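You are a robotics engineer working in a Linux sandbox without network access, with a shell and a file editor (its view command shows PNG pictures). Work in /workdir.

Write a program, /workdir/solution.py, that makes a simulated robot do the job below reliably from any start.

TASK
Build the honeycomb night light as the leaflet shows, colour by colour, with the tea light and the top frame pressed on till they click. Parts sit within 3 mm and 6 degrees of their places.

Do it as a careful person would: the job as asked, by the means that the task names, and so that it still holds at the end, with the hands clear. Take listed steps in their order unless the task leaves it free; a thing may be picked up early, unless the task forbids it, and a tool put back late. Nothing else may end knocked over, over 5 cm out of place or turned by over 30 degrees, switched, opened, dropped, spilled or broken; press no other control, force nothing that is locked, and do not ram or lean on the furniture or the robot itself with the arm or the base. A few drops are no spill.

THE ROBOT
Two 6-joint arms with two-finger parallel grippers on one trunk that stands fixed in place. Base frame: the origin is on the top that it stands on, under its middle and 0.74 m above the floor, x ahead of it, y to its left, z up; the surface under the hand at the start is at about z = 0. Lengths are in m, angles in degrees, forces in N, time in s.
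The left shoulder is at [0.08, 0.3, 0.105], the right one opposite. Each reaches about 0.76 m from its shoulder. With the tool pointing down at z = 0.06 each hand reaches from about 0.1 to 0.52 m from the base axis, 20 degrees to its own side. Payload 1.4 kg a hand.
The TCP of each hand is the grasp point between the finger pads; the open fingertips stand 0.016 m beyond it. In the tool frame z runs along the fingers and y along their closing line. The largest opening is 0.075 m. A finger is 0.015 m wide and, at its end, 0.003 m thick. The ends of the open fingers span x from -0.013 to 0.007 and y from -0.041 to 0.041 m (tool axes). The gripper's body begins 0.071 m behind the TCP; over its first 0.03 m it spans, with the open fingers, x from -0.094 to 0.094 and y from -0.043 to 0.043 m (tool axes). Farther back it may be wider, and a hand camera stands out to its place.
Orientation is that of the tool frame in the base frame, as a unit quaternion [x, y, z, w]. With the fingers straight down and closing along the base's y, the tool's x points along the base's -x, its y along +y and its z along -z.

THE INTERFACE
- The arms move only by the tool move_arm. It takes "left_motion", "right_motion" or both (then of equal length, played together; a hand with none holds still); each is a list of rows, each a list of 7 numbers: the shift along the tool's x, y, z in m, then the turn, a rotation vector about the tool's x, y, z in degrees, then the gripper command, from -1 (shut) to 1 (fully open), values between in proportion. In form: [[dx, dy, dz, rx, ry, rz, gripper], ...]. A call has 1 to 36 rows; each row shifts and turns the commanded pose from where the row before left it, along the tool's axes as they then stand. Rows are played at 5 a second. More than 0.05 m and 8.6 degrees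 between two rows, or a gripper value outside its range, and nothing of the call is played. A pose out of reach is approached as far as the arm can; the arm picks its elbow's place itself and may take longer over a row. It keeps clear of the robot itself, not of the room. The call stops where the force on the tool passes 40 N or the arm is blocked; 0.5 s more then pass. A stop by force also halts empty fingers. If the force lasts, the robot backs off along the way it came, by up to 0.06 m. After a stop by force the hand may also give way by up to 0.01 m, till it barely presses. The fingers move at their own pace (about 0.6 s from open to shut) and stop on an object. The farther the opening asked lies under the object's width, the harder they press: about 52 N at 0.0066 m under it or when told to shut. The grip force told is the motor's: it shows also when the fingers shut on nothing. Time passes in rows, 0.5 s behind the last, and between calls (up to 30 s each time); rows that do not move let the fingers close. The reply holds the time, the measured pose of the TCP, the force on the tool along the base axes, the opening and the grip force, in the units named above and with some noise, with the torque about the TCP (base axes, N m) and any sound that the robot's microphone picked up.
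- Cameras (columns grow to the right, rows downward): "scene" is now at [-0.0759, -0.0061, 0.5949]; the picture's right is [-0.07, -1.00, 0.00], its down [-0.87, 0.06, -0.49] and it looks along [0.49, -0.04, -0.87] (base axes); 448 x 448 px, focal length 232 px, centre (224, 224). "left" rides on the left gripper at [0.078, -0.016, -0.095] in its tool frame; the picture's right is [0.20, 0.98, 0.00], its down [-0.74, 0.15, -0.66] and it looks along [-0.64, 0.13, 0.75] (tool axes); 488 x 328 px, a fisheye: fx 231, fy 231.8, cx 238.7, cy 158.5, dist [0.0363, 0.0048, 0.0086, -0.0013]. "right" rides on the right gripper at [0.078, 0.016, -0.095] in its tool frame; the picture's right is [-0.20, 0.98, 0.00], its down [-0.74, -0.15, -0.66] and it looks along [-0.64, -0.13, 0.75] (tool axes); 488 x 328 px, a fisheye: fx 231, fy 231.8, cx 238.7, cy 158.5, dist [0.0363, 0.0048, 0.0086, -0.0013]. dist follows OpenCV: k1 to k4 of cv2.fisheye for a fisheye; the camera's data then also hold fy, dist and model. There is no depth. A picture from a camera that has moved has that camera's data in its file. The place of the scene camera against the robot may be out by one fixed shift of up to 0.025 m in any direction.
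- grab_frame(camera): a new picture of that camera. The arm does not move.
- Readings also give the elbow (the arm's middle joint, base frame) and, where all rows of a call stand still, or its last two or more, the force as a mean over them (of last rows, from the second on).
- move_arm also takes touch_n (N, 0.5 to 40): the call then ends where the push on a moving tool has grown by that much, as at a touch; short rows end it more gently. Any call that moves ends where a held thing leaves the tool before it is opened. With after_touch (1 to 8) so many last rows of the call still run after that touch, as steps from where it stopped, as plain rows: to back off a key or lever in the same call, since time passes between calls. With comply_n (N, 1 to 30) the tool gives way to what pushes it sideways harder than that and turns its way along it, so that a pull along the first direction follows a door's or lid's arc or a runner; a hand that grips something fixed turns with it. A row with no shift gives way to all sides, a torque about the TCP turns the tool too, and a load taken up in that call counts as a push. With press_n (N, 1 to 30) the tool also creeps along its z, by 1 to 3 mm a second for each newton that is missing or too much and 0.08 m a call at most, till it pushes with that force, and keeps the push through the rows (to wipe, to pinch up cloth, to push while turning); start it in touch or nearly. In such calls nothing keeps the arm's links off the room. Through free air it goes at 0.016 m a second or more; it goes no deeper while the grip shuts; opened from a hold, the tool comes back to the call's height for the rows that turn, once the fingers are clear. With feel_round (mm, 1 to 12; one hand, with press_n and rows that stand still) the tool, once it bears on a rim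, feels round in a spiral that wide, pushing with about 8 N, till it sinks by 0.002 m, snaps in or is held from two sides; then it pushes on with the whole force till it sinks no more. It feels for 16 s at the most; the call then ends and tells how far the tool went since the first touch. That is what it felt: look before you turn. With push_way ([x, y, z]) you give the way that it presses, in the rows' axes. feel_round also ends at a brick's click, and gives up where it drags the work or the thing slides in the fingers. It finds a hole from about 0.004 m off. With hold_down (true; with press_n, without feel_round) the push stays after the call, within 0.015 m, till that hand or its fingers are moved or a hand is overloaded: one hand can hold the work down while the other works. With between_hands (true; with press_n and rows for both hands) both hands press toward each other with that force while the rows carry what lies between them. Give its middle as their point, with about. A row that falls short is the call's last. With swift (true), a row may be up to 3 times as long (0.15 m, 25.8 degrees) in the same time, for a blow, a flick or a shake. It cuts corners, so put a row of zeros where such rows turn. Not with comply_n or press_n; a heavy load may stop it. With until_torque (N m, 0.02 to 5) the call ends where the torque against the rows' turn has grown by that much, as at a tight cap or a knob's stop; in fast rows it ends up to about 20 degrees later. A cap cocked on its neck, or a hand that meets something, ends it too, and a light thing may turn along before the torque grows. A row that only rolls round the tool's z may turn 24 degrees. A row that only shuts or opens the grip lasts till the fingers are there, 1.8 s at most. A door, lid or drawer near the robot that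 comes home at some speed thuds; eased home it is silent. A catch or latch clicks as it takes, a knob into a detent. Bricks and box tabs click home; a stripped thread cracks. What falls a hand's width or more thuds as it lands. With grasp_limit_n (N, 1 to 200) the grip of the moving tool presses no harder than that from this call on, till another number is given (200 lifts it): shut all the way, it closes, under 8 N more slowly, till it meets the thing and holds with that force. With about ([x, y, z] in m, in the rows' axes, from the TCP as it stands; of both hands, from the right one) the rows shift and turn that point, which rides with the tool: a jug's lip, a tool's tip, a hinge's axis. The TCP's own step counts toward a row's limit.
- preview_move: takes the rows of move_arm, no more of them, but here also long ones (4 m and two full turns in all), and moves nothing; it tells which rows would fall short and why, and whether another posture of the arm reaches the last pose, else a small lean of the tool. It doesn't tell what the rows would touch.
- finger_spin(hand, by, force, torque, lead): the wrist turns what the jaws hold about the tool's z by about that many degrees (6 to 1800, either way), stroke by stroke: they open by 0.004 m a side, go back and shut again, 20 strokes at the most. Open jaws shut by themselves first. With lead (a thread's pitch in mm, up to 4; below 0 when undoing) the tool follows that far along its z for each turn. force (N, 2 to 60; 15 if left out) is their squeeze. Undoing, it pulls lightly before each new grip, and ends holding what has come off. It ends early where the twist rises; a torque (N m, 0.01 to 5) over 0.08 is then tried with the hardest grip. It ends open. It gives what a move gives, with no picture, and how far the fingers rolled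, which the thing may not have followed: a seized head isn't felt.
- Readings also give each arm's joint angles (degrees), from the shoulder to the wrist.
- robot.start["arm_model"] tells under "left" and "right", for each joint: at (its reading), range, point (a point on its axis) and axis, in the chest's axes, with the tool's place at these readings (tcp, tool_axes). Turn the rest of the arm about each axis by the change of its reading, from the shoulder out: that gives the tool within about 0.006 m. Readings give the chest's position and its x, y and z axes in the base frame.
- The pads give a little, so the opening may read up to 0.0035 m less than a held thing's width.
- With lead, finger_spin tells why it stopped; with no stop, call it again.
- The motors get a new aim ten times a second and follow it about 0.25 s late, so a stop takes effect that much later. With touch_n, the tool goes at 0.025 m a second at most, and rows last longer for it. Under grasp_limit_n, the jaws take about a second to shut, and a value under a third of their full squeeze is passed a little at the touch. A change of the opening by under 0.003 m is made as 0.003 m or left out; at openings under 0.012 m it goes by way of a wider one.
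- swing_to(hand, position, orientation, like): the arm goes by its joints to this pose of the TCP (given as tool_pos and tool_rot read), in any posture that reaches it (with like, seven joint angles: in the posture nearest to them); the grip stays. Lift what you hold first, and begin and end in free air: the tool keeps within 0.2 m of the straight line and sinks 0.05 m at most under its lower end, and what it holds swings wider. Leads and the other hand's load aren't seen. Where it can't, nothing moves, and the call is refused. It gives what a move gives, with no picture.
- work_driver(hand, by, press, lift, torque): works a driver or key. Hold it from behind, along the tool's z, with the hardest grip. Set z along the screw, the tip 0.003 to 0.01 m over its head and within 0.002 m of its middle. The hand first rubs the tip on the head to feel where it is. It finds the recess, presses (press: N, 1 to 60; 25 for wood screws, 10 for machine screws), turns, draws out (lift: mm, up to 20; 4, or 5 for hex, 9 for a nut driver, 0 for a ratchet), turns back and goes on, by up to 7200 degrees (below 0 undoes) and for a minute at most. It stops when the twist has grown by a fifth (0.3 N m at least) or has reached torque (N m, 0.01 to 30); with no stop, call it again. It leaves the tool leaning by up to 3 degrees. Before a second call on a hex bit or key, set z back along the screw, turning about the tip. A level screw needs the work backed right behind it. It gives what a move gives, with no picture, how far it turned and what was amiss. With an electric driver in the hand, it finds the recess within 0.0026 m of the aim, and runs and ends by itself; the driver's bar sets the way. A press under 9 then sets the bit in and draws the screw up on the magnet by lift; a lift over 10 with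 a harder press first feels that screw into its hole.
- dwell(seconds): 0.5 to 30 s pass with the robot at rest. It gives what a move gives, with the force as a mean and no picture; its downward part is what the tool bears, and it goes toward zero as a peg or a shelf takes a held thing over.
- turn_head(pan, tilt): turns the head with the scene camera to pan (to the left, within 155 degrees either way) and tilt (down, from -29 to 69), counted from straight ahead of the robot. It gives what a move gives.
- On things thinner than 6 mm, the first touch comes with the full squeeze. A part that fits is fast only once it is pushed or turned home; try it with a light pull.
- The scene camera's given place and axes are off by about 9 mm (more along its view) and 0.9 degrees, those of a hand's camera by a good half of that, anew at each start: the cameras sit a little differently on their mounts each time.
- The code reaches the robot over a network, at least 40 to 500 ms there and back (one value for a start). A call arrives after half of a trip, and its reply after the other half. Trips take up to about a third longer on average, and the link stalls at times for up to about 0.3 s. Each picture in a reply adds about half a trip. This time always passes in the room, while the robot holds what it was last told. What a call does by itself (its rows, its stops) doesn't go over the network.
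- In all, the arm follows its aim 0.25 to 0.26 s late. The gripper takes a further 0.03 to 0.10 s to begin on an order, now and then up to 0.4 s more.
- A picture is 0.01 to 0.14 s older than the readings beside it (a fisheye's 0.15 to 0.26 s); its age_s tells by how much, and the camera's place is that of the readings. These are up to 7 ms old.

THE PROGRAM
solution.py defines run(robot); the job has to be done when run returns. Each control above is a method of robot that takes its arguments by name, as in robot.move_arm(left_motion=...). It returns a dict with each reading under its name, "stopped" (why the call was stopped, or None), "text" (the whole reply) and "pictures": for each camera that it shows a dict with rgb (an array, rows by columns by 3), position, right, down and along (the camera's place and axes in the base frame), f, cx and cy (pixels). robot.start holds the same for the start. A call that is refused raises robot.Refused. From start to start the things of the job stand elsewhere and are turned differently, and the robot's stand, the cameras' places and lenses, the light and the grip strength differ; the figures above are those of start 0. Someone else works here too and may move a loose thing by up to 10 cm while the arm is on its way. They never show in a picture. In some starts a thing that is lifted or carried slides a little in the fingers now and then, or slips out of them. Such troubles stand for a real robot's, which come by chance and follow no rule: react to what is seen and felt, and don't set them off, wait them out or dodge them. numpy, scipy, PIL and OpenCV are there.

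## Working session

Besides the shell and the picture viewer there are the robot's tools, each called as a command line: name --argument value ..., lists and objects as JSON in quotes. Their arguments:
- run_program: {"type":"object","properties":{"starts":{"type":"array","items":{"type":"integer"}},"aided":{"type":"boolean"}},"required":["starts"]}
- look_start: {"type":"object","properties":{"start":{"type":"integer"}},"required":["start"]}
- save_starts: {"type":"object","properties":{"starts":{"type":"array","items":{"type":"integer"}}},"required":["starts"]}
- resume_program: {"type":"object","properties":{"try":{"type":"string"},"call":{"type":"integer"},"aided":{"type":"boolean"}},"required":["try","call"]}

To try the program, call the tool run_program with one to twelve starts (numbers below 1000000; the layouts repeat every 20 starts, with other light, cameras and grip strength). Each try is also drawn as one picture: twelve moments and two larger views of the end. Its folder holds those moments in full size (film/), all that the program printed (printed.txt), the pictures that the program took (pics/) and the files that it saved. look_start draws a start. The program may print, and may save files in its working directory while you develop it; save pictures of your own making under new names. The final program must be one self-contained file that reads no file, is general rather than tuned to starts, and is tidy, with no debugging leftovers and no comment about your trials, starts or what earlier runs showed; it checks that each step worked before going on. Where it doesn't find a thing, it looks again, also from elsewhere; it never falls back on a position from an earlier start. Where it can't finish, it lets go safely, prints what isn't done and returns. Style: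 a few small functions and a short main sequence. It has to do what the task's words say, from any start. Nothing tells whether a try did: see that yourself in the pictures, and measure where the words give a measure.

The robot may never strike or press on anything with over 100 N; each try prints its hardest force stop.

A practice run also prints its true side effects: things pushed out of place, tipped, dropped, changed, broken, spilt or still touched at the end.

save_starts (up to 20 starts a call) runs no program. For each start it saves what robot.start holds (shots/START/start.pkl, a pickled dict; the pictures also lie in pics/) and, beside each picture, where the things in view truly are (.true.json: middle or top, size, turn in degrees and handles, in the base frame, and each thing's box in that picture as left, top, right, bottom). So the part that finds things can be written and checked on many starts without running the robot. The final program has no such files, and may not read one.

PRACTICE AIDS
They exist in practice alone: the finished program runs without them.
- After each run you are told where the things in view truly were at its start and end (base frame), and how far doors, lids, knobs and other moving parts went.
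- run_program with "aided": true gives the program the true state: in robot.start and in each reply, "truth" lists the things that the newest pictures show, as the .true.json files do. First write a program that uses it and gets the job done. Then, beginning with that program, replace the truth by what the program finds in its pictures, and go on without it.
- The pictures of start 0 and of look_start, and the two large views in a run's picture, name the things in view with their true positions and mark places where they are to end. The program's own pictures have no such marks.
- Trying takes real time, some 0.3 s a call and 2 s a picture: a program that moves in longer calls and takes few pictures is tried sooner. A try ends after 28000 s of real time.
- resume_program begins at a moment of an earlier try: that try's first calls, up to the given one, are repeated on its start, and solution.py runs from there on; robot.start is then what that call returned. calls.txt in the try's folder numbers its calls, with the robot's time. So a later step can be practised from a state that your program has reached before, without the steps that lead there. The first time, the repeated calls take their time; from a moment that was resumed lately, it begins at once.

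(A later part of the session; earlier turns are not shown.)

```bash
cd /workdir && cat src/b_vision.py
```

```text
# ---------------------------------------------------------------- pictures

# hue from, hue to, saturation from, saturation to; the board counts as neutral grey
COLOURS = {"blue": (195, 240, 0.4, 1), "green": (95, 155, 0.3, 1), "yellow": (41, 80, 0.42, 1),
           "red": (-20, 16, 0.4, 1), "frame": (18, 38, 0.46, 1), "plate": (0, 360, 0, 0.55),
           "light": (0, 360, 0, 0.45)}
GAMMA = 1.8
# How freely a fit may shift and turn a part along its own axes.
RESTING = (10, 10, 0.02, 0.02, 0.02, 10)
GRIPPED = (0.05, 0.05, 0.05, 0.1, 0.1, 0.2)
LOOSE = (5, 5, 5, 2, 8, 5)
FREE = (10, 10, 10, 15, 15, 15)


def sample(image, uv, how=cv2.INTER_LINEAR):
    uv = np.clip(uv, -50, 2000).astype(np.float32)
    if uv.ndim == 2:
        return sample(image, uv[None], how)[0]
    return cv2.remap(image, uv[..., 0], uv[..., 1], how, borderMode=cv2.BORDER_REPLICATE)


class View:
    """One picture, the camera's pose and its lens."""

    def __init__(self, picture, camera):
        self.camera = camera
        self.rgb = picture["rgb"].astype(np.float32)
        self.focal = np.array([picture["f"], picture.get("fy", picture["f"])])
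        self.centre = np.array([picture["cx"], picture["cy"]])
        self.angles = np.linspace(0, 1.5, 1500)
        self.radii = np.tan(self.angles)
        if "dist" in picture:
            self.radii = self.angles * np.polyval([*picture["dist"][::-1], 1], self.angles ** 2)
        smooth = cv2.GaussianBlur(self.rgb, (0, 0), 0.9)
        value = smooth.max(2)
        board = np.median(smooth[(value < 115) & (value > 30) & (smooth.min(2) > value / 2)], 0)
        self.hsv = cv2.cvtColor(smooth / board, cv2.COLOR_RGB2HSV)
        du, dv = (cv2.Sobel(smooth, -1, *order, scale=1 / 8) for order in ((1, 0), (0, 1)))
        self.slopes = np.dstack([(du * du).sum(2), 2 * (du * dv).sum(2), (dv * dv).sum(2)])

    def project(self, points):
        p = (points - self.camera[:3, 3]) @ self.camera[:3, :3]
        off_axis = np.maximum(np.hypot(p[..., 0], p[..., 1]), 1e-9)
        radius = np.interp(np.arctan2(off_axis, p[..., 2]), self.angles, self.radii)
        return p[..., :2] * (radius / off_axis)[..., None] * self.focal + self.centre

    def rays(self, uv):
        flat = (uv - self.centre) / self.focal
        angle = np.interp(norm(flat, axis=1), self.radii, self.angles)
        return np.c_[unit(flat) * np.sin(angle)[:, None], np.cos(angle)] @ self.camera[:3, :3].T

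    def covers(self, uv):
        size = np.array(self.rgb.shape[1::-1])
        return ((uv > 3) & (uv < size - 4)).all(-1) & (norm(uv - self.centre, axis=-1) < 250)

    def outline(self, place, points, tangents):
        """Pixels of edge points, and the edges' normals there."""
        uv = self.project(moved(place, points))
        along = unit(self.project(moved(place, points + 0.1 * tangents)) - uv)
        return uv, along[..., ::-1] * [-1, 1]

    def colour_mask(self, kind):
        hue_from, hue_to, pale, strong = COLOURS[kind]
        hue, saturation, value = cv2.split(self.hsv)
        lit = value > np.maximum(0.55 * cv2.dilate(value, np.ones((5, 5))), 0.5 if pale else 1.4)
        return (((hue - hue_from) % 360 <= hue_to - hue_from) & (saturation >= pale)
                & (saturation <= strong) & lit).astype(np.float32)

    def uncovered(self, parts):
        """Mask of the pixels that none of these parts covers."""
        mask = np.ones(self.rgb.shape[:2], np.uint8)
        for part in parts:
            for corners in part.shape.corners:
                uv = self.project(moved(part.pose, corners)).round().astype(np.int32)
                cv2.fillConvexPoly(mask, cv2.convexHull(uv), 0)
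        return mask

    def visible_edges(self, part, blockers):
        eye = moved(inv(part.pose), self.camera[:3, 3])[0]
        points, tangents, wall, bulge = np.split(part.shape.edges, [3, 6, 7], axis=1)
        points = points + bulge * unit(np.cross(tangents, eye - points))
        uv, normals = self.outline(part.pose, points, tangents)
        twins = points + wall * [0, 0, 1]
        spacing = abs(((self.project(moved(part.pose, twins)) - uv) * normals).sum(1))
        keep = self.covers(uv) & ((spacing > 2.5) | (wall[:, 0] == 0) | part.shape.hides(eye, twins))
        for other in {part, *blockers}:
            change = inv(other.pose) @ part.pose
            keep[keep] = ~other.shape.hides(moved(change, eye)[0], moved(change, points[keep]))
        return points[keep], tangents[keep]

    def crossings(self, uv, normals, window, lines):
        """Offset along each normal to the best colour step (or light line), and its weight."""
        steps = np.arange(-window - 4, window + 4.1, 0.5)
        across = uv[:, None] + steps[:, None] * normals[:, None]
        along = normals[:, None, ::-1] * [1, -1]
        shifts = range(-3, 4) if lines else (-0.7, 0, 0.7)
        profile = np.mean([sample(self.rgb, across + s * along, cv2.INTER_CUBIC) for s in shifts], 0)
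        if lines:
            answer = -2 * gaussian_filter1d(profile.mean(2), 2.2, 1, order=2, truncate=6)
        else:
            level = profile.clip(1).mean(1, keepdims=True)
            linear = level * (profile.clip(1) / level) ** GAMMA / GAMMA
            answer = norm(gaussian_filter1d(linear, 1.4, 1, order=1), axis=2) / 5 - 0.3
        best = np.where(abs(steps) <= window, answer, -np.inf).argmax(1)
        before, top, after = (answer[np.arange(len(uv)), best + k] for k in (-1, 0, 1))
        fine = np.clip((after - before) / np.maximum(2 * top - before - after, 1e-9), -1, 1) / 4
        return steps[best] + fine, np.clip(top, 0, 1) * (top >= np.maximum(before, after))

    def snap(self, place, points, tangents, spread, lines=False, prior=None):
        """Pulls edge points onto the picture. Gives the pose and which points agree with it."""
        prior = place if prior is None else prior
        probes = poses(np.vstack([np.zeros(6), 0.01 * np.eye(6)]))
        for window in (3, 2, 1.5, 1.5):
            uv, normals = self.outline(place, points, tangents)
            offset, weight = self.crossings(uv, normals, window, lines)
            for _ in range(3):
                miss = ((self.project(moved(place @ probes, points)) - uv) * normals).sum(2) - offset
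                slope = (miss[1:] - miss[0]) / 0.01
                trust = weight * (window / 3 / ((window / 3) ** 2 + miss[0] ** 2)) ** 2
                pull = slope @ (trust * miss[0]) + twist(inv(prior) @ place) / np.square(spread)
                stiffness = (slope * trust) @ slope.T + np.diag(1 / np.square(spread))
                place = place @ pose(*-np.linalg.solve(stiffness, pull))
        return place, (weight > 0.1) & (abs(miss[0]) < 0.7)

    def contrast(self, places, points, tangents):
        """How strong the colour steps are on which each of these poses lays the edge points."""
        pick = slice(None, None, len(points) // 100 + 1)
        scores = []
        for batch in np.array_split(places, len(places) // 1000 + 1):
            uv, n = self.outline(batch, points[pick], tangents[pick])
            square = (sample(self.slopes, uv) * (n[..., [0, 0, 1]] * n[..., [0, 1, 1]])).sum(2)
            scores.append((np.tanh(np.sqrt(square.clip(0)) / 25) * self.covers(uv)).mean(1))
        return np.concatenate(scores)

    def fit(self, part, blockers, spread, reach=None):
        """Measures a part near its pose. Gives the pose and the share of edges that agree."""
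        trial = Part(part.kind, part.pose, part.shape)
        blockers = [other for other in blockers if other is not part]
        edges = self.visible_edges(trial, blockers)
        if reach is not None and len(edges[0]) >= 20:
            size = norm(edges[0], axis=1).max()
            steps = [1.5] * 3 + [np.degrees(2 / size)] * 3
            places = part.pose @ poses(lattice(reach, steps))
            trial.pose = places[self.contrast(places, *edges).argmax()]
            edges = self.visible_edges(trial, blockers)
        if len(edges[0]) < 20:
            return part.pose, 0.0
        place, agree = self.snap(trial.pose, *edges, spread, prior=part.pose)
        return place, agree.mean()

    def tint(self, part, blockers):
        """Share of the part's visible rim that has the part's colour."""
        points, tangents = self.visible_edges(part, blockers)
        uv = self.project(moved(part.pose, points + 1.5 * np.cross([0, 0, 1], tangents)))
        return sample(self.colour_mask(part.kind), uv).mean() if len(uv) else 0.0


def bare_board(view, blockers):
    """Mask of the dark, even pixels that no finger or part is known to cover."""
    value = cv2.GaussianBlur(view.rgb.max(2), (0, 0), 1.5)
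    even = cv2.morphologyEx(value, cv2.MORPH_GRADIENT, np.ones((7, 7))) < 16
    return (even & (view.hsv[..., 2] < 1.5) & (view.hsv[..., 1] < 0.3)) * view.uncovered(blockers)


def search_grid(view, mask, reach):
    """Tries heights and turns of the camera till the light lines repeat at the grid's pitch."""
    grey = view.rgb.mean(2)
    lines = (cv2.GaussianBlur(grey, (0, 0), 1) - cv2.GaussianBlur(grey, (0, 0), 2.2)) * mask
    v, u = np.unravel_index(np.argsort(-lines, axis=None)[:mask.sum() // 16:2], lines.shape)
    rays = view.rays(np.c_[u, v])
    rays = rays[rays[:, 2] < -0.45].astype(np.float32)
    best = (0, view.camera)
    for turn in poses(lattice([0, 0, 0, *reach[1:]], [1, 1, 1, 1.2, 1.2, 1.5])):
        turned = rays @ turn[:3, :3].T.astype(np.float32)
        heights = view.camera[2, 3] + lattice(reach[:1], [4])
        phase = (2 * np.pi / GRID * heights[..., None]).astype(np.float32) * turned[:, :2] / turned[:, 2:]
        waves = np.cos(phase).sum(1) + 1j * np.sin(phase).sum(1)
        k = abs(waves).prod(1).argmax()
        if abs(waves[k]).prod() > best[0]:
            shift = np.angle(waves[k]) / (2 * np.pi) * GRID - view.camera[:2, 3]
            camera = turn @ view.camera
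            camera[:3, 3] = [*view.camera[:2, 3] + shift - GRID * np.round(shift / GRID), *heights[k]]
            best = (abs(waves[k]).prod(), camera)
    view.camera = best[1]


def snap_grid(view, mask):
    """Refines the camera's pose on the grid lines and tells whether they agree with it."""
    origin = pose(*GRID * np.round(view.camera[:2, 3] / GRID))
    line = lattice([12 * GRID, 12 * GRID, 0], [GRID, 5, 1]) + [0, 2.5, 0]
    points = np.vstack([line, line[:, [1, 0, 2]]])
    tangents = np.repeat([[0.0, 1, 0], [1, 0, 0]], len(line), axis=0)
    uv = view.project(moved(origin, points))
    keep = view.covers(uv) & (sample(mask, uv, cv2.INTER_NEAREST) > 0)
    keep &= norm(points, axis=1) < min(12 * GRID, 2 * view.camera[2, 3])
    if keep.sum() < 60:
        return False
    place, agree = view.snap(origin, points[keep], tangents[keep], [10, 10, 10, 3, 3, 3], lines=True)
    view.camera = origin @ inv(place) @ view.camera
    return agree.mean() > 0.6


def locate_camera(view, blockers, first):
    mask = bare_board(view, blockers)
    guess = view.camera
    for reach in [(20, 9, 9, 20)] if first else [(4, 1.2, 1.2, 1.5), (12, 4, 4, 4)]:
        search_grid(view, mask, reach)
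        if snap_grid(view, mask) and snap_grid(view, mask):
            return True
        view.camera = guess
    return False


def footprint(shape, turn, cell):
    """A filter that gives 1 where a mask shows just the shape from above, with a clear margin."""
    half = int(shape.radius / cell) + 8
    inside = np.zeros((2 * half + 1,) * 2, np.uint8)
    for corners in shape.corners:
        uv = (moved(pose(rz=turn), corners)[:, 1::-1] / cell + half).round().astype(np.int32)
        cv2.fillConvexPoly(inside, cv2.convexHull(uv), 1)
    margin = cv2.dilate(inside, np.ones((11, 11))) - cv2.dilate(inside, np.ones((5, 5)))
    return (inside / inside.sum() - 1.5 * margin / margin.sum()).astype(np.float32)


def flames(view, above):
    """Scores places by how well they show an orange dot on a pale disc."""
    hue, saturation, _ = cv2.split(view.hsv)
    ring = (abs(np.hypot(*np.mgrid[-7:8, -7:8]) - 6) < 1).astype(np.uint8)
    dot = cv2.blur(sample(saturation * np.cos(np.radians(hue - 30)) ** 3, above(FLAME_MIDDLE)), (3, 3))
    disc = cv2.filter2D(sample(view.colour_mask("light"), above(LIGHT_HEIGHT)), -1, ring / ring.sum())
    return 5 * (dot - cv2.dilate(sample(saturation, above(FLAME_MIDDLE)), ring)) * (disc > 0.6)


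def spot(view, kind, around, reach, built=(), raised=0):
    """Scores and rough poses of things with this kind's colour and outline, the best first."""
    def above(z):
        return view.project(np.dstack([x, y, np.full_like(x, z)]))

    shape, cell = SHAPES[kind], 2.0
    x, y = np.mgrid[-reach[0]:reach[0]:cell, -reach[1]:reach[1]:cell] + around[:2, 3, None, None]
    foot = FOOT[kind] + raised
    uv, turns = above(foot + 8), np.arange(-shape.period / 2, shape.period / 2, 6)
    free = sample(view.uncovered(built), uv)
    mask = sample(view.colour_mask(kind), uv) * free
    scores = np.array([cv2.filter2D(mask, -1, footprint(shape, turn, cell),
                                    borderType=cv2.BORDER_REPLICATE) for turn in turns])
    if kind == "light":
        scores = scores.clip(0) / 2 + flames(view, above) * free
    scores *= view.covers(uv)
    found = []
    while scores.max() > 0.25 and len(found) < 5:
        k, i, j = np.unravel_index(scores.argmax(), scores.shape)
        found.append((scores.max(), Part(kind, pose(x[i, j], y[i, j], foot, rz=turns[k]))))
        scores[:, np.hypot(x - x[i, j], y - y[i, j]) < 1.3 * shape.radius] = 0
    return found


def best_fit(view, kind, places, blockers, spread, reach=None):
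    """Fits a part from each of these poses. Gives the fit that explains most of the picture."""
    results = []
    for place in places:
        trial = Part(kind, view.fit(Part(kind, place), blockers, spread, reach)[0])
        trial.pose, share = view.fit(trial, blockers, spread)
        pixels = view.project(moved(trial.pose, view.visible_edges(trial, blockers)[0]))
        results.append((share ** 2 * len(np.unique(pixels // 3, axis=0)), trial.pose, share))
    D("measure", kind, twist(max(results, key=lambda r: r[0])[1]), sorted((int(r[0]), int(100 * r[2])) for r in results)[::-1][:8])
    return max(results, key=lambda result: result[0])[1:]


def toward_eye(view, places, rises):
    """The poses shifted along their lines of sight till they have risen that much."""
    sight = view.camera[:3, 3] - places[:, :3, 3]
    return poses(np.c_[sight * (rises / sight[:, 2])[:, None], 0 * sight]) @ places


def measure_level(view, part, blockers):
    """Measures a roughly known part that lies on its blocks or flat on the board."""
    turns = (0, 60) if part.kind == "frame" else [0]
    feet, turns = np.array(list(itertools.product({FOOT[part.kind], 0}, turns))).T
    places = toward_eye(view, part.pose @ [pose(rz=turn) for turn in turns], feet - part.pose[2, 3])
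    return best_fit(view, part.kind, places, blockers, RESTING, (9, 9, 0, 0, 0, min(8, part.shape.period - 1)))


def swayed_poses(view, light):
    """Likely poses of a tea light whose flame stays where it was spotted."""
    changes, flame = lattice([2, 2, 9, 32, 32, 0], [2, 2, 3, 4, 4, 1]), pose(z=FLAME_MIDDLE)
    places = light.pose @ flame @ poses(changes * [1, 1, 0, 1, 1, 0])
    places = toward_eye(view, places, changes[:, 2] + 7) @ inv(flame)
    return places[np.argsort(-view.contrast(places, *view.visible_edges(light, [])))[:20]]


def bred_poses(view, part, fingers, count=40, brood=50):
    """Likely poses of a bar or the frame: random ones, bred toward its colour and edges."""
    random, middle = np.random.default_rng(0), pose(z=BAR_HEIGHT / 2)
    rims = random.permutation(part.shape.edges[part.shape.edges[:, 6] != 0])[:80]
    points, tangents = rims[:, :3], rims[:, 3:6]
    inner = points + 1.5 * np.cross([0, 0, 1], tangents) + np.outer(rims[:, 6], [0, 0, 0.15])
    spread = np.r_[3, 3, 3, (20, 4, 4) if part.kind in LAYERS else (12, 12, 12)]
    mask = np.maximum(view.colour_mask(part.kind), 0.7 * (1 - view.uncovered([fingers])))

    def varied(places, scale):
        changes = poses(random.normal(size=(len(places), 6)) * spread * scale)
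        return toward_eye(view, places @ middle @ changes @ inv(middle), 3 * changes[:, 2, 3])

    places = varied(np.tile(part.pose, (count, 1, 1)), 3)
    for scale in np.geomspace(0.8, 0.08, 30):
        trials = varied(np.repeat(places, brood, 0), scale)
        trials[::brood] = places
        uv = view.project(moved(trials, inner))
        area = np.linalg.svd(uv - uv.mean(1, keepdims=True), compute_uv=False).prod(1)
        scores = sample(cv2.GaussianBlur(mask, (0, 0), 4 * scale), uv).mean(1) ** 3 * np.sqrt(area)
        scores *= 5 * scale + view.contrast(trials, points, tangents)
        scores *= (abs(trials[:, 2, 3] - 30) < 45) & ((trials[:, 2, 2] > 0.6) | (part.kind in LAYERS))
        places = trials[brood * np.arange(count) + scores.reshape(count, brood).argmax(1)]
    return places


def measure_fallen(view, part, fingers, plate):
    """Measures a roughly known part that may lie at any height and tilt."""
    places = swayed_poses(view, part) if part.kind == "light" else bred_poses(view, part, fingers)
    place, share = best_fit(view, part.kind, places, [fingers, plate], FREE)
    if part.kind in LAYERS:
        alike = place @ [pose(), pose(rz=180), pose(z=BAR_HEIGHT, rx=180), pose(z=BAR_HEIGHT, ry=180)]
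        place = alike[(alike[:, 2, 1] + alike[:, 2, 2]).argmax()]
    return place, share


def fingertips(view, gap):
    """Pixels of the two dark fingertips before a light background; the view is in the hand's frame."""
    zoom, found = 4, []
    for side in (1, -1):
        corner = view.project(np.array([0, side * gap / 2, 0])).astype(int) - 38
        window = view.rgb[corner[1]:corner[1] + 86, corner[0]:corner[0] + 76].mean(2)
        window = cv2.resize(cv2.GaussianBlur(window, (0, 0), 0.7), None, fx=zoom, fy=zoom)
        dark = (window < np.percentile(window, 2) + 40).astype(np.uint8)
        labels = cv2.connectedComponents(dark)[1]
        v, u = np.nonzero(labels == labels[-1, window[-1].argmin()])
        tip = v < v.min() + 4 * zoom
        if v.min() == 0 or np.ptp(u[tip]) > 14 * zoom:
            return None
        found.append(corner + (np.array([u[tip].mean(), v[tip].mean()]) + 0.5) / zoom - 0.5)
    return np.array(found)
```

```bash
cd /workdir && cat src/c_arm.py
```

```text
# ---------------------------------------------------------------- arms

TCP = pose(z=16, ry=180)
# Joint limits for planning; the elbow stays bent, as a stretched arm cannot be steered finely.
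LOWEST = np.array([-144, -84, 38, -84, 6, -114])
HIGHEST = np.array([169, 114, 171, 84, 174, 114])
FRICTION = np.array([0.48, 1.27, 1.0, 0.95, 0.78, 0.85])
SAG = np.array([0, 0.1, 0.35, 0, 0, 0])
STIFFNESS = np.array([80, 80, 80, 20, 20, 20])
SHOULDER = np.eye(6)[1]
# How far off may be: the board's pose, the six joint readings, the camera's pose on the hand.
DOUBT = np.array([20, 20, 1.5, 0.1, 0.1, 5] + [3] * 6 + [2, 2, 2, 0.8, 0.8, 0.8])


def forward(side, q):
    return (pose(60, 300 * side, 105, rz=-side * q[0]) @ pose(20, ry=q[1]) @ pose(z=264, ry=q[2] - 90)
            @ pose(245, 0, 60, ry=q[3] - 90) @ pose(z=-74, rx=side * (q[4] - 90))
            @ pose(rz=side * q[5]) @ pose(-44, 0, -182.3))


def inverse(side, hand):
    wrist = (hand @ [44, 0, 182.3, 1])[:3] - [60, 300 * side, 105]
    swing = np.degrees(np.arctan2(wrist[1], wrist[0]))
    turn = Rotation.from_matrix((pose(rz=-swing) @ hand)[:3, :3])
    pitch, roll, spin = turn.as_euler("YXZ", degrees=True)
    out = np.hypot(*wrist[:2]) - 20 + 74 * np.sin(np.radians(pitch))
    up = wrist[2] + 74 * np.cos(np.radians(pitch))
    upper, fore = 264, np.hypot(245, 60)
    bend = np.arccos(np.clip((out ** 2 + up ** 2 - upper ** 2 - fore ** 2) / (2 * upper * fore), -1, 1))
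    shoulder = np.degrees(np.arctan2(out, up) - np.arctan2(fore * np.sin(bend), upper + fore * np.cos(bend)))
    elbow = np.degrees(bend + np.arctan2(60, 245))
    return np.array([-side * swing, shoulder, elbow, pitch + 180 - shoulder - elbow, 90 + side * roll, side * spin])


def reach(q, point=(0, 0, 0)):
    """How far a point of the hand is from the arm's upright axis."""
    return norm(moved(forward(1, q), point)[0, :2] - [60, 300])


def load(q):
    """How much the shoulder bends (degrees) and its friction grows (share) with the reach."""
    return SHOULDER * (reach(q) / 330 - 1)


def friction(q):
    return FRICTION * (1 + load(q))


def leeway(q):
    """Degrees left before a joint is at its end or the camera meets the arm's foot."""
    return min((q - LOWEST).min(), (HIGHEST - q).min(), reach(q, (-78, 0, 111)) - 97)


def camera_pose(picture):
    axes = Rotation.from_matrix(np.array([picture[k] for k in ("right", "down", "along")]).T)
    return pose(*1000 * np.array(picture["position"]), *axes.as_rotvec(degrees=True))


class Arm:
    """One arm, with what its camera has taught about the errors of its readings."""

    def __init__(self, robot, name):
        self.robot, self.name, self.side = robot, name, 1 if name == "left" else -1
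        self.board, self.cell = pose(z=BOARD_TOP), pose()
        self.errors, self.knowledge, self.slack = np.zeros(18), np.diag(DOUBT ** -2), np.zeros(6)
        self.kick = 1.3 * FRICTION
        self.opening, self.clicked = 75.0, False
        self.held, self.grip, self.source = None, pose(), pose()
        self.read(robot.start)
        self.command = forward(self.side, self.q)
        self.mount = inv(self.command) @ camera_pose(robot.start["pictures"][name])

    def read(self, reply):
        q = np.delete(reply[self.name + "_joint angles"], 2)
        tcp = 1000 * np.array(reply[self.name + "_tool_pos"])
        self.q = q + newton_step(lambda dq: np.r_[(forward(self.side, q + dq) @ TCP)[:3, 3] - tcp, 2 * dq], 6)
        self.gap = 1000 * reply[self.name + "_finger_gap"]
        self.clicked |= any(sound in str(reply.get("heard")) for sound in ("snap", "click"))
        self.reply = reply

    def hand_at(self, q, change=0):
        board, offsets, mount = np.split(self.errors + change, 3)
        true = q + offsets + self.slack + load(q)
        return inv(self.board @ pose(*board) @ self.cell) @ forward(self.side, true) @ pose(*mount)

    def joints(self, hand):
        board, offsets, mount = np.split(self.errors, 3)
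        q = inverse(self.side, self.board @ pose(*board) @ self.cell @ hand @ inv(pose(*mount))) - offsets - self.slack
        return q - load(q)

    @property
    def hand(self):
        return self.hand_at(self.q)

    @property
    def fingers(self):
        return Part("fingers", self.hand, finger_shape(self.gap))

    def outward(self, place):
        """The upright pose at a place that faces away from the shoulder."""
        x, y = place[:2, 3] - (inv(self.board) @ [60, 300 * self.side, 0, 1])[:2]
        return pose(*place[:3, 3], rz=np.degrees(np.arctan2(y, x)))

    def nearest_joints(self, hand):
        """Joints for the pose, with the fingers leaning out or in as far as the reach needs."""
        pivot = self.outward(hand)
        for lean in sorted(range(-40, 60), key=abs):
            q = self.joints(pivot @ pose(ry=-lean) @ inv(pivot) @ hand)
            q[5] = np.clip(q[5], LOWEST[5], HIGHEST[5])
            if leeway(q) >= 0:
                return q
        raise Trouble(f"the {self.name} arm cannot reach that far")

    def play(self, path):
        """Commands one set of joint angles a row, with more rows where a step is too long."""
        rows, last = [], inverse(self.side, self.command) + SAG
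        for start, end in zip([last, *path], path):
            step = twist(inv(forward(self.side, start)) @ forward(self.side, end))
            for q in np.linspace(start, end, int(max(norm(step[:3]) / 44, norm(step[3:]) / 7.5)) + 2)[1:]:
                aim = forward(self.side, np.clip(q, LOWEST - 3, HIGHEST + 3) - SAG)
                row = twist(inv(self.command @ TCP) @ aim @ TCP) / [1000, 1000, 1000, 1, 1, 1]
                rows.append([*row.tolist(), float(self.opening / 37.5 - 1)])
                self.command = aim
        for first in range(0, len(rows), 36):
            self.read(self.robot.move_arm(**{self.name + "_motion": rows[first:first + 36]}))
            if self.reply["stopped"] or "out of reach" in self.reply["text"]:
                self.command = forward(self.side, self.q)
                raise Trouble(f"the {self.name} arm stopped: {self.reply['stopped'] or 'out of reach'}")

    def go(self, *hands, pace=25):
        """Moves in straight lines, each joint's command leading by what its friction holds back."""
        path = [self.q]
        for hand in hands:
            start, end = path[-1], self.nearest_joints(hand)
            a, b = self.hand_at(start), self.hand_at(end)
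            turn = max(norm(twist(inv(a) @ b)[3:]), abs(end - start).max())
            for t in np.linspace(0, 1, int(max(norm(b[:3, 3] - a[:3, 3]) / pace, turn / 5)) + 2)[1:]:
                between = self.hand_at(start + t * (end - start))
                between[:3, 3] = a[:3, 3] + t * (b[:3, 3] - a[:3, 3])
                path.append(self.nearest_joints(between))
        path[-1:] = (path[-2] + 2 * path[-1]) / 3, path[-1], path[-1]
        lead, rows = np.zeros(6), []
        for before, q in zip(path, path[1:]):
            lead = np.clip(lead + 5 * (q - before), -friction(q), friction(q))
            rows.append(q + lead)
        self.play(rows + path[-1:])

    def nudge(self, upper_arm, wrist):
        """Shifts the stuck wrist joints by a fraction of a degree with one short pulse."""
        before, change = np.r_[upper_arm, self.q[3:]], np.r_[0, 0, 0, np.clip(wrist, -1, 1)]
        self.play([before + np.sign(change) * self.kick + 1.8 * change, before + change])
        short = np.sign(change) * (change - (self.q - before))
        self.kick = np.clip(self.kick + 0.8 * np.clip(short, -0.3, 0.3), 0.7 * FRICTION, 2.2 * FRICTION)

    def dipped(self, q, height):
        """The joints after the shoulder alone has taken the hand to that height."""
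        return q + SHOULDER * newton_step(lambda turn: self.hand_at(q + SHOULDER * turn)[2:3, 3] - height, 1)

    def dip(self, height):
        """Lowers the hand by the shoulder alone; the other joints stay stuck where they are."""
        for extra in (0.1, 0.4, 0.9):
            if self.hand[2, 3] < height + 1.5:
                break
            start, turn = self.q, (self.dipped(self.q, height) - self.q)[1]
            leads = friction(start)[1] + np.linspace(-0.2, turn + extra, int(3 * turn) + 2)
            self.play([start + SHOULDER * lead for lead in (*leads, leads[-1], turn)])

    def hover(self, goal, height):
        """Goes to where a dip from this height brings the gripped part to the goal."""
        hand = goal @ self.grip
        self.go(self.hand_at(self.dipped(self.nearest_joints(hand), hand[2, 3] + height)), pace=10)

    def miss(self, goal, lever, wrist=(0, 0, 0)):
        """How far off the goal a dip would bring the gripped part: along, across, and at the lever."""
        landing = self.hand_at(self.dipped(self.q + np.r_[0, 0, 0, wrist], (goal @ self.grip)[2, 3]))
        return twist(inv(goal) @ landing @ inv(self.grip))[[0, 1, 5]] * [1, 1, np.radians(lever)]

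    def offset(self, goal, lever):
        along, across, turn = abs(self.miss(goal, lever))
        return np.hypot(along, across + turn)

    def steer(self, goal, lever, tolerance):
        """Nudges the wrist till a dip would bring the part to the goal."""
        upper_arm = self.q[:3]
        for _ in range(9):
            if not tolerance < self.offset(goal, lever) < 10:
                break
            change = newton_step(lambda wrist: np.r_[self.miss(goal, lever, wrist), 0.1 * wrist], 3)
            effect = abs(change) * [4.5, 3.2, 1.3]
            self.nudge(upper_arm, change * (effect >= min(effect.max(), 0.6 * tolerance)))
        D("    steer", _, self.miss(goal, lever))

    def push(self, start, force):
        """Winds the soft joints up from a pose in touch, so that the hand pushes straight down."""
        levers = np.array([(self.hand_at(start) - self.hand_at(start + probe))[2, 3] for probe in np.eye(6)])
        self.play([start + np.degrees(force * np.degrees(levers / 1000) / STIFFNESS)])

    def open_to(self, opening):
        self.opening = min(opening, 75)
        self.play([self.q] * 2)

    def parking(self, turn=0):
        return inv(self.board) @ pose(340, 520 * self.side, 150, rz=self.side * (40 + turn)) @ pose(ry=-25)

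    def park(self):
        """Rises and leaves the board. A swing to the same pose then pins down the commanded pose."""
        if apart(self.hand, self.parking()) < 50:
            return
        self.go(at_height(self.hand, max(self.hand[2, 3], CLEAR_HEIGHT + 10)), self.parking(), pace=38)
        tcp = self.command @ TCP
        with suppress(self.robot.Refused):
            self.read(self.robot.swing_to(hand=self.name, position=(tcp[:3, 3] / 1000).tolist(),
                                          orientation=Rotation.from_matrix(tcp[:3, :3]).as_quat().tolist(),
                                          like=self.reply[self.name + "_joint angles"]))

    def picture(self):
        time.sleep(0.3)
        return self.robot.grab_frame(camera=self.name)["pictures"][self.name]

    def look(self):
        """Takes a picture and corrects the hand's pose by the grid in it."""
        view = View(self.picture(), self.hand @ self.mount)
        view.sure = locate_camera(view, [self.fingers], first=not self.errors.any())
        if view.sure:
            self.learn(view.camera @ inv(self.mount))
        return view

    def learn(self, hand):
        """Updates the lasting errors by least squares; the rest is put down to slack in the joints."""
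        self.slack = np.zeros(6)
        scatter = [1, 1, 1, 0.25, 0.25, 0.25]
        miss, slopes = linearise(lambda change: twist(inv(self.hand_at(self.q, change)) @ hand) / scatter, 18)
        self.knowledge = self.knowledge + slopes.T @ slopes
        self.errors = self.errors - np.linalg.solve(self.knowledge, slopes.T @ miss)
        self.slack = self.joints(hand) - self.q

    def find_fingertips(self):
        """Corrects the camera's place on the hand by where it sees the fingertips."""
        for turn in (0, -20, 20, 40):
            self.go(self.parking(turn), pace=38)
            view = View(self.picture(), self.mount)
            seen = fingertips(view, self.gap)
            if seen is not None:
                tips = np.array([[-5, side * (self.gap / 2 + 1), 1] for side in (1, -1)])
                result = least_squares(lambda x: (view.project(tips - x) - seen).ravel(), np.zeros(3))
                D("tips", self.name, result.x, norm(result.fun))
                if norm(result.fun) < 4 and norm(result.x) < 25:
                    self.mount = pose(*result.x) @ self.mount
                    return
        raise Trouble(f"the {self.name} camera does not show its fingertips")
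```

```bash
cd /workdir && cat src/d_job.py
```

```text
# ---------------------------------------------------------------- finding things

class Bench:
    """The two arms, and the plate with all that is built on it."""

    def __init__(self, robot):
        self.robot = robot
        self.arms = [Arm(robot, "left"), Arm(robot, "right")]
        self.from_base = pose(z=-BOARD_TOP)
        self.plate = self.home = None
        self.filled, self.gripped_at = [], []

    def scene(self):
        for arm in self.arms:
            arm.park()
        picture = self.robot.grab_frame(camera="scene")["pictures"]["scene"]
        return View(picture, self.from_base @ camera_pose(picture))

    def built(self, kind):
        return [Part(kind, self.plate.pose @ seat) for name, seat in self.filled if name == kind]

    @property
    def clicked(self):
        return any(arm.clicked for arm in self.arms)

    def fill(self, kind, seat):
        self.filled.append((kind, seat))
        self.plate.shape.add_shape(SHAPES[kind], seat)


def find(view, kind, near, blockers, built=()):
    """The part of this kind that a hand's picture shows (of bars, the nearest), or None."""
    for raised in (0, 45):
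        parts = [part for score, part in spot(view, kind, near, (170, 170), built, raised)
                 if part.pose[0, 3] < FAR_EDGE and (score > 0.7 or kind != "light")]
        for part in sorted(parts, key=lambda part: kind in LAYERS and apart(part.pose, near)):
            place, share = measure_level(view, part, blockers)
            if share < 0.85 and kind != "plate":
                fallen, better = measure_fallen(view, part, *blockers)
                place, share = max((place, share), (fallen, better - 0.1), key=lambda result: result[1])
            if share > 0.6 and place[0, 3] < FAR_EDGE:
                return Part(kind, place)
    return None


def rough_plate(bench):
    """Where the scene camera shows the plate; the head turns if it does not show it at once."""
    for pan in (0, 25, -25, 0):
        spots = spot(bench.scene(), "plate", pose(330), (250, 450))
        if spots and spots[0][0] > 0.55:
            return spots[0][1].pose
        bench.robot.turn_head(pan=pan, tilt=60)
    raise Trouble("the plate is not to be seen")


def survey(bench):
    """Finds the plate with both hands, and lets each arm learn its errors along the board."""
    rough = rough_plate(bench)
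    for arm in bench.arms:
        arm.find_fingertips()
        arm.board, seen = arm.board @ rough, None
        for turn in (0, 40, -35):
            arm.go(arm.outward(pose()) @ pose(rz=turn * arm.side) @ pose(-40, 0, 110, ry=-20), pace=38)
            view = arm.look()
            seen = view.sure and find(view, "plate", pose(), [arm.fingers]) or seen
        if not seen:
            raise Trouble(f"the {arm.name} camera does not show the plate")
        bench.plate = bench.plate or Part("plate", seen.pose, plate_shape())
        arm.cell = pose(*GRID * np.round((seen.pose - bench.plate.pose)[:2, 3] / GRID))
        for x, y in ((30, 150), (10, 270)):
            arm.go(pose(x, y * arm.side, CLEAR_HEIGHT, ry=-10), pace=38)
            arm.look()
        D(arm.name, "errors", arm.errors)
        arm.park()
    bench.home = bench.plate.pose
    turn = heading(rough) + np.mean([arm.errors[5] for arm in bench.arms])
    bench.from_base = pose(*bench.home[:2, 3], rz=-turn) @ pose(*-rough[:2, 3], -BOARD_TOP)


def search(bench, kind, count, closely):
    """Rough places of loose parts: from the scene camera, or else from the hands' cameras."""
    plate, built = bench.plate, bench.built(kind)
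    spots = spot(bench.scene(), kind, pose(FAR_EDGE - 200), (200, 480), [plate] if kind == "light" else built)
    D("scene", kind, [(round(float(score), 2), part.pose[:2, 3].round().tolist()) for score, part in spots])
    if spots and spots[0][0] > 0.55 and not closely:
        return [part for score, part in spots[:count] if score > 0.55]
    sweep = [pose(x, y) for y in (320, 180, 40, -40, -180, -320) for x in (-100, 40)]
    for place in [part.pose for _, part in spots[:2]] + [plate.pose] + sweep:
        arm, other = sorted(bench.arms, key=lambda arm: apart(arm.parking(), place))
        other.park()
        arm.go(arm.outward(at_height(place, CLEAR_HEIGHT + 10)), pace=38)
        part = find(arm.look(), kind, place, [arm.fingers, plate], built)
        if part:
            arm.park()
            return [part]
    raise Trouble(f"no {kind} part is to be seen")


# ---------------------------------------------------------------- choosing a grip

def on_edge(part):
    return part.kind in LAYERS and part.pose[2, 1] > 0.75


def width(part):
    return 2 * LIGHT_RADIUS if part.kind == "light" else BAR_HEIGHT if on_edge(part) else 2 * BAR_RADIUS


def entry_height(kind):
    return RING_TOP if kind == "light" else DOWEL_TOP


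def carrying_height(kind):
    """The frame is carried higher, as its far side sinks if it slides in the fingers."""
    return DOWEL_TOP + (45 if kind == "frame" else 15)


def grips(part):
    """Upright poses of the hand in the part's frame; the tips keep clear of the blocks it lies on."""
    if part.kind == "light":
        return [pose(z=10.5, rz=turn) for turn in range(0, 360, 30)]
    on_blocks = part.pose[2, 2] > 0.9995 and abs(part.pose[2, 3] - FOOT[part.kind]) < 0.7
    if part.kind == "frame":
        middles = [hexagon_side(k, -2 if on_blocks else 4) for k in (0, 2, 4)]
    else:
        middle = pose(0, -1, BAR_HEIGHT / 2, rx=-90) if on_edge(part) else pose(z=4)
        middles = [pose(x) @ middle for x in ([0] if on_blocks else [0, -12, 12])]
    return [middle @ pose(rz=turn) for middle in middles for turn in (0, 180)]


def above_ground(part, grip):
    """The grip, drawn back along the fingers till their open tips clear the board or table."""
    tips = moved(part.pose @ grip, lattice([7, width(part) / 2 + 7, 0], [99, 99, 1]))
    ground = -BOARD_THICKNESS if part.pose[2, 3] < -BOARD_THICKNESS / 2 else 0
    return grip @ pose(z=max(0, ground + 3 - tips[:, 2].min()))


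def body_is_clear(hand, plate):
    """Whether the wide body of the gripper stays above the loose parts and the dowels."""
    body = moved(hand, lattice([94, 43, 0], [20, 20, 1]) + [0, 0, 87])
    over_plate = norm(body[:, :2] - plate.pose[:2, 3], axis=1) < PLATE_RADIUS
    return (body[:, 2] > np.where(over_plate, DOWEL_TOP, 18)).all()


def plans(arm, part, seat, plate):
    """Ways for this arm to take the part and set it on the seat: cost, grip, turned seat."""
    period = 30 if part.kind == "light" else part.shape.period
    for upright, turn in itertools.product(grips(part), range(0, 360, period)):
        turned = seat @ pose(rz=turn)
        goal = plate.pose @ turned
        stops = [pose(z=10) @ part.pose]
        if not on_edge(part):
            stops += [goal, at_height(goal, entry_height(part.kind) + 5)]
        spin = max(abs(arm.joints(stop @ upright)[5]) for stop in stops[:2])
        if spin > 125 or part.kind == "light" and round(heading(turned @ upright)) % 60:
            continue
        for lean in sorted(range(-20, 38, 3), key=lambda lean: abs(lean - 7)):
            grip = above_ground(part, upright @ pose(ry=-lean))
            if all(leeway(arm.joints(stop @ grip)) > 1 for stop in stops) and body_is_clear(part.pose @ grip, plate):
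                yield abs(lean - 7) + (spin / 40) ** 2, grip, turned
                break


def choose(bench, parts, seats):
    """Shares the parts out among the seats so that no hand leans much, and gives the first move."""
    costs = np.array([[[min((plan[0] for plan in plans(arm, part, seat, bench.plate)), default=99)
                        for arm in bench.arms] for seat in seats] for part in parts])
    i, j = min(zip(*linear_sum_assignment(costs.min(2) ** 2)), key=lambda pair: costs[pair].min())
    D("costs", costs.min(2).round().tolist(), i, j)
    return bench.arms[costs[i, j].argmin()], parts[i], j


def crowding(view, part, grip, opening):
    """Share of the closing fingertips' way where the picture shows something else."""
    busy = ((view.hsv[..., 2] > 1.6) | (view.hsv[..., 1] > 0.4)) * view.uncovered([part])
    sweep = (opening - width(part)) / 4 + 1
    patch = lattice([10, sweep, 4], [2, 1, 4]) + [0, width(part) / 2 + 2.5 + sweep, 3]
    points = moved(part.pose @ grip, np.vstack([patch, patch * [1, -1, 1]]))
    return sample(busy, view.project(points), cv2.INTER_NEAREST).mean()


def blocked(plate, hand, opening):
    """Share of the span of the open fingertips that the plate, with all on it, keeps them from."""
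    hand = inv(plate.pose) @ hand
    span = lattice([8, opening / 2 + 4, 0], [2, 2, 1])
    return plate.shape.hides(moved(hand, [0, 0, 1000])[0], moved(hand, span)).mean()


def best_plan(bench, arm, part, seat, view=None):
    """The grip, the turned seat and the opening that cost least; a grip tried before costs more."""
    ways = []
    for (cost, grip, turned), room in itertools.product(plans(arm, part, seat, bench.plate), (15, 8)):
        hand, opening = part.pose @ grip, width(part) + room
        if view:
            cost += 40 * crowding(view, part, grip, opening) + 500 * blocked(bench.plate, hand, opening)
        if cost < 150:
            cost += (15 - room) / 3 + 10 * sum(apart(hand, other) < 5 for other in bench.gripped_at)
            ways.append((cost, grip, turned, opening))
    if not ways:
        raise Trouble(f"the {arm.name} arm cannot take the {part.kind} part to its place")
    return min(ways, key=lambda way: way[0])[1:]


# ---------------------------------------------------------------- handling

def track(view, part, blockers, spread, reach):
    """Measures a part anew; it counts as tilted or slid only if the picture clearly shows that."""
    place, share = view.fit(part, blockers, spread, reach)
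    kept = share
    for wider in (None, (9, 2, 6, 0, 15, 3)):
        trial = Part(part.kind, place)
        trial.pose, _ = view.fit(trial, blockers, LOOSE, wider)
        loose, better = view.fit(trial, blockers, LOOSE)
        D("    track %.2f %.2f" % (kept, better), twist(inv(place) @ loose))
        if better > share + 0.07:
            place, share = loose, better
        if share > 0.7:
            break
    if share < 0.45:
        raise Trouble(f"the {part.kind} part is not where it should be")
    part.pose = place


def pick(bench, arm, hint, seat):
    """Grips a part and gives its seat, turned to suit that grip."""
    plate = bench.plate
    grip, _, arm.opening = best_plan(bench, arm, hint, seat)
    above = at_height(hint.pose @ grip, 65 if apart(hint.pose, plate.pose) > 110 else CLEAR_HEIGHT)
    arm.go(at_height(above, CLEAR_HEIGHT), above, pace=38)
    view = arm.look()
    part = find(view, hint.kind, hint.pose, [arm.fingers, plate], bench.built(hint.kind))
    if not part or apart(part.pose, hint.pose) > 45:
        raise Trouble(f"the {hint.kind} part is not where it was seen")
    arm.grip, turned, arm.opening = best_plan(bench, arm, part, seat, view)
    D("plan", arm.name, "lean %.0f" % -np.degrees(np.arcsin(-arm.grip[2, 0])), arm.opening, "heading %.0f %.0f" % (heading(part.pose @ arm.grip), heading(turned @ arm.grip)))
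    hand = part.pose @ arm.grip
    bench.gripped_at.append(hand)
    arm.go(at_height(hand @ pose(z=22), above[2, 3]), hand @ pose(z=22), pace=15)
    close_on(arm, part, plate)
    lift(arm)
    if on_edge(part):
        lay_flat(arm, plate)
        raise Trouble(f"the {part.kind} bar stood on its edge")
    return turned


def close_on(arm, part, plate):
    """Brings the open fingers down round the part, shuts them and measures the grip."""
    lever = 0 if part.kind == "light" else 20
    track(arm.look(), part, [arm.fingers, plate], RESTING, (3, 3, 0, 0, 0, 0))
    arm.hover(part.pose, 2)
    track(arm.look(), part, [arm.fingers, plate], RESTING, (3, 3, 0, 0, 0, 0))
    arm.steer(part.pose, lever, 1.2)
    if arm.offset(part.pose, lever) > 3.5:
        raise Trouble(f"the fingers do not line up with the {part.kind} part")
    arm.dip((part.pose @ arm.grip)[2, 3])
    arm.open_to(0)
    if abs(arm.gap + 1 - width(part)) > 3:
        raise Trouble(f"the grip missed the {part.kind} part")
    track(arm.look(), part, [arm.fingers, plate], [5, 5, 0.1, 1, 0.1, 5], (4, 4, 0, 0, 0, 3))
    D("  closed gap %.1f" % arm.gap, twist(inv(arm.grip) @ inv(part.pose) @ arm.hand))
    arm.held, arm.grip, arm.source = part, inv(part.pose) @ arm.hand, part.pose


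def lift(arm):
    """Lifts the gripped part a little, and sets it down again if the board comes along."""
    start, joints = arm.hand, arm.q
    arm.go(pose(z=14) @ start, pace=8)
    arm.look()
    D("  lifted", (arm.hand - start)[:3, 3])
    if (arm.hand - start)[2, 3] < 4:
        arm.play([joints, joints + FRICTION * SHOULDER, joints])
        kind, arm.held = arm.held.kind, None
        raise Trouble(f"the fingers caught more than the {kind} part")


def lay_flat(arm, plate):
    """Leans a bar that is held by its faces over, away from the plate, and lets it settle."""
    away = np.sign((inv(arm.hand) @ plate.pose)[1, 3])
    hands = [pose(z=-9) @ arm.hand @ pose(rx=50 * side) for side in (away, -away)]
    arm.go(max(hands, key=lambda hand: min(0, leeway(arm.joints(hand)))), pace=5)
    let_go(arm)


def follow_plate(view, plate, blockers):
    """Measures the loose plate anew, searching ever wider if it has been moved."""
    for shift, turn in ((3, 2), (24, 8), (105, 30)):
        place, share = view.fit(plate, blockers, RESTING, (shift, shift, 0, 0, 0, turn))
        D("    plate %.2f" % share, twist(place)[[0, 1, 5]])
        if share > 0.45:
            plate.pose = place
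            return
    raise Trouble("the plate is not where it was")


def watch(arm, plate):
    """Measures the held part and the plate anew."""
    part = arm.held
    if arm.gap < width(part) - 5:
        raise Trouble(f"the {part.kind} part slipped out")
    view = arm.look()
    part.pose = arm.hand @ inv(arm.grip)
    track(view, part, [arm.fingers, plate], GRIPPED, None)
    arm.grip = inv(part.pose) @ arm.hand
    follow_plate(view, plate, [arm.fingers, part])


def carry(arm, plate, seat):
    over = at_height(plate.pose @ seat, carrying_height(arm.held.kind)) @ arm.grip
    way = (arm.hand - plate.pose)[:2, 3]
    edge = pose(*-unit(way) * max(0, norm(way) - 100 - arm.held.shape.radius)) @ arm.hand
    arm.go(pose(z=18) @ arm.hand, at_height(edge, over[2, 3]), over)
    watch(arm, plate)
    D("  over", twist(inv(plate.pose @ seat) @ arm.held.pose))


def line_up(arm, plate, entry, lever):
    """Steers the held part till a new picture shows it right over the entry. Tells if it is."""
    arm.hover(pose(z=-2) @ plate.pose @ entry, 7)
    for tolerance in (0.7, 0.7, 0.7, 0.9, 1.2):
        watch(arm, plate)
        offset = arm.offset(plate.pose @ entry, lever)
        D("  hover %.1f" % offset, twist(inv(plate.pose @ entry) @ arm.held.pose))
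        if not tolerance < offset < 10:
            break
        arm.steer(plate.pose @ entry, lever, 0.5)
    return offset <= tolerance


def thread(arm, plate, seat):
    """Starts the held part on its dowels, or into the ring."""
    part, entry = arm.held, at_height(seat, entry_height(arm.held.kind))
    lever, depth = {"light": (0, 0), "frame": (DOWEL_CIRCLE, 3)}.get(part.kind, (DOWEL_CIRCLE / 2, 3))
    for _ in range(4):
        if line_up(arm, plate, entry, lever):
            arm.dip(arm.hand[2, 3] - part.pose[2, 3] + entry[2, 3] - depth - 3)
            watch(arm, plate)
            D("  dipped", twist(inv(plate.pose @ entry) @ part.pose))
            if part.pose[2, 3] < entry[2, 3] - depth and apart(part.pose, plate.pose @ entry) < 3:
                return
        arm.go(pose(z=10) @ arm.hand)
    raise Trouble(f"the {part.kind} part does not go on")


def let_go(arm):
    arm.held = None
    arm.open_to(arm.gap + 10)
    arm.go(at_height(arm.hand, CLEAR_HEIGHT), pace=12)


def put(bench, arm, seat):
    """Sets the held part on its seat, and edges the loose plate back toward where it stood."""
    plate, kind = bench.plate, arm.held.kind
    carry(arm, plate, seat)
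    thread(arm, plate, seat)
    if kind != "light":
        back = np.clip((bench.home - plate.pose)[:2, 3], -2, 2)
        arm.go(pose(*back, 4 if kind == "frame" else 2.5) @ plate.pose @ seat @ arm.grip, pace=5)
    let_go(arm)


def height_over(bench, arm, kind, seat):
    """How far above its seat the hand's camera shows the part; None if it is not there."""
    plate = bench.plate
    view = arm.look()
    part = Part(kind, plate.pose @ seat)
    follow_plate(view, plate, [arm.fingers, part])
    results = []
    for height in np.arange(0, entry_height(kind) - seat[2, 3], 3):
        part.pose = plate.pose @ seat @ pose(z=height)
        results.append(view.fit(part, [arm.fingers, plate], [0.1, 0.1, 3, 1, 1, 0.3]))
    seen, best = max(results, key=lambda result: result[1])
    D("  seated %.2f" % best, twist(inv(plate.pose @ seat) @ seen), twist(inv(bench.home) @ plate.pose)[[0, 1, 5]])
    there = best > 0.5 and view.tint(Part(kind, seen), [arm.fingers, plate]) > 0.08
    return seen[2, 3] - seat[2, 3] if there else None


def press(bench, touches, opening, most):
    """Sets the fingertips on a part and pushes harder and harder, till it clicks."""
    for arm, touch in touches:
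        arm.opening, arm.grip = opening, pose()
        arm.go(touch @ pose(z=CLEAR_HEIGHT - touch[2, 3]), pace=38)
        arm.hover(touch, 6)
        arm.look()
        arm.steer(arm.hand_at(arm.nearest_joints(touch)), 0, 1.2)
    for arm, touch in touches:
        arm.dip(touch[2, 3])
    starts, clicked = [(arm, arm.q) for arm, _ in touches], bench.clicked
    for force, (arm, start) in itertools.product(range(4, most + 1, 4), starts):
        arm.push(start, force)
        if bench.clicked and not clicked:
            break
    D("   press", bench.clicked, force, arm.reply[arm.name + "_force"], (arm.hand - arm.hand_at(start))[:3, 3])
    for arm, _ in touches:
        arm.push(arm.q, 0)
    for arm, touch in touches:
        arm.go(touch @ pose(z=CLEAR_HEIGHT - touch[2, 3]), pace=8)


def press_home(bench, arm, kind, seat, height):
    """One hand presses beside the flame or on a bar; the frame needs both, on opposite links."""
    if kind == "frame":
        top = seat[2, 3] + height + BAR_HEIGHT
        left = bench.plate.pose @ hexagon_side(2, top) @ pose(rz=180) @ pose(rx=-18)
        right = bench.plate.pose @ hexagon_side(5, top - BAR_HEIGHT / 2) @ pose(rx=18)
        arm.park()
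        press(bench, list(zip(bench.arms, (left, right))), 3, 32)
    else:
        top, opening, most = (LIGHT_HEIGHT + height, 21, 36) if kind == "light" else (BAR_HEIGHT, 3, 8)
        touch = pose(*(bench.plate.pose @ seat @ pose(z=top))[:3, 3], rz=heading(arm.hand))
        press(bench, [(arm, touch)], opening, most)


def make_fast(bench, kind, arm, seat):
    """Tells whether the part lies on its seat; presses it there if it has to click or hangs."""
    if apart(arm.hand, bench.plate.pose) > 70:
        arm.go(arm.outward(at_height(bench.plate.pose @ seat, CLEAR_HEIGHT)), pace=38)
    for _ in range(3):
        height = height_over(bench, arm, kind, seat)
        if height is None or height < 2.5 and (kind in LAYERS or bench.clicked):
            return height is not None
        press_home(bench, arm, kind, seat, height)
    raise Trouble(f"the {kind} part does not go home")


def put_back(arm, plate):
    """Sets a held part down where it was taken, unless it is already started on the plate."""
    place = arm.hand @ inv(arm.grip)
    if apart(place, plate.pose) > DOWEL_CIRCLE or place[2, 3] > entry_height(arm.held.kind) - 3:
        source, height = pose(z=1) @ arm.source @ arm.grip, carrying_height(arm.held.kind) + 10
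        arm.go(at_height(arm.hand, height), at_height(source, height), pose(z=25) @ source, pace=15)
        arm.look()
        arm.go(source, pace=5)


def back_off(bench):
    """Leaves both hands empty and clear of the board."""
    for arm in bench.arms:
        if arm.held and arm.gap > 5:
            put_back(arm, bench.plate)
        if arm.held or arm.hand[2, 3] < CLEAR_HEIGHT - 10:
            let_go(arm)
    for arm in bench.arms:
        arm.park()


def install(bench, kind, seats):
    """Fills one of the seats with a part of this kind, trying again after a trouble."""
    tried = trouble = None
    for arm in bench.arms:
        arm.clicked = False
    for attempt in range(10):
        try:
            if trouble:
                back_off(bench)
            if not (tried and make_fast(bench, kind, *tried)):
                arm, hint, choice = choose(bench, search(bench, kind, len(seats), attempt % 3 == 2), seats)
                tried, index = (arm, pick(bench, arm, hint, seats[choice])), choice
                put(bench, *tried)
                if not make_fast(bench, kind, *tried):
                    raise Trouble(f"the {kind} part is not on its place")
            bench.fill(kind, seats.pop(index))
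            return
        except Trouble as error:
            trouble = error
            D("TROUBLE", trouble)
    raise trouble


def steps():
    yield "light", [pose(z=PLATE_TOP)]
    for layer, colour in enumerate(LAYERS):
        yield colour, [hexagon_side(k, PLATE_TOP + layer * BAR_HEIGHT) for k in range(layer % 2, 6, 2)]
    yield "frame", [pose(z=PLATE_TOP + len(LAYERS) * BAR_HEIGHT)]


def run(robot):
    bench, todo = Bench(robot), list(steps())
    try:
        survey(bench)
        for kind, seats in todo:
            while seats:
                install(bench, kind, seats)
    except (Trouble, robot.Refused) as trouble:
        print(f"Stopped: {trouble}. Not done:", ", ".join(f"{len(seats)} {kind}" for kind, seats in todo if seats))
    with suppress(Trouble, robot.Refused):
        back_off(bench)
```

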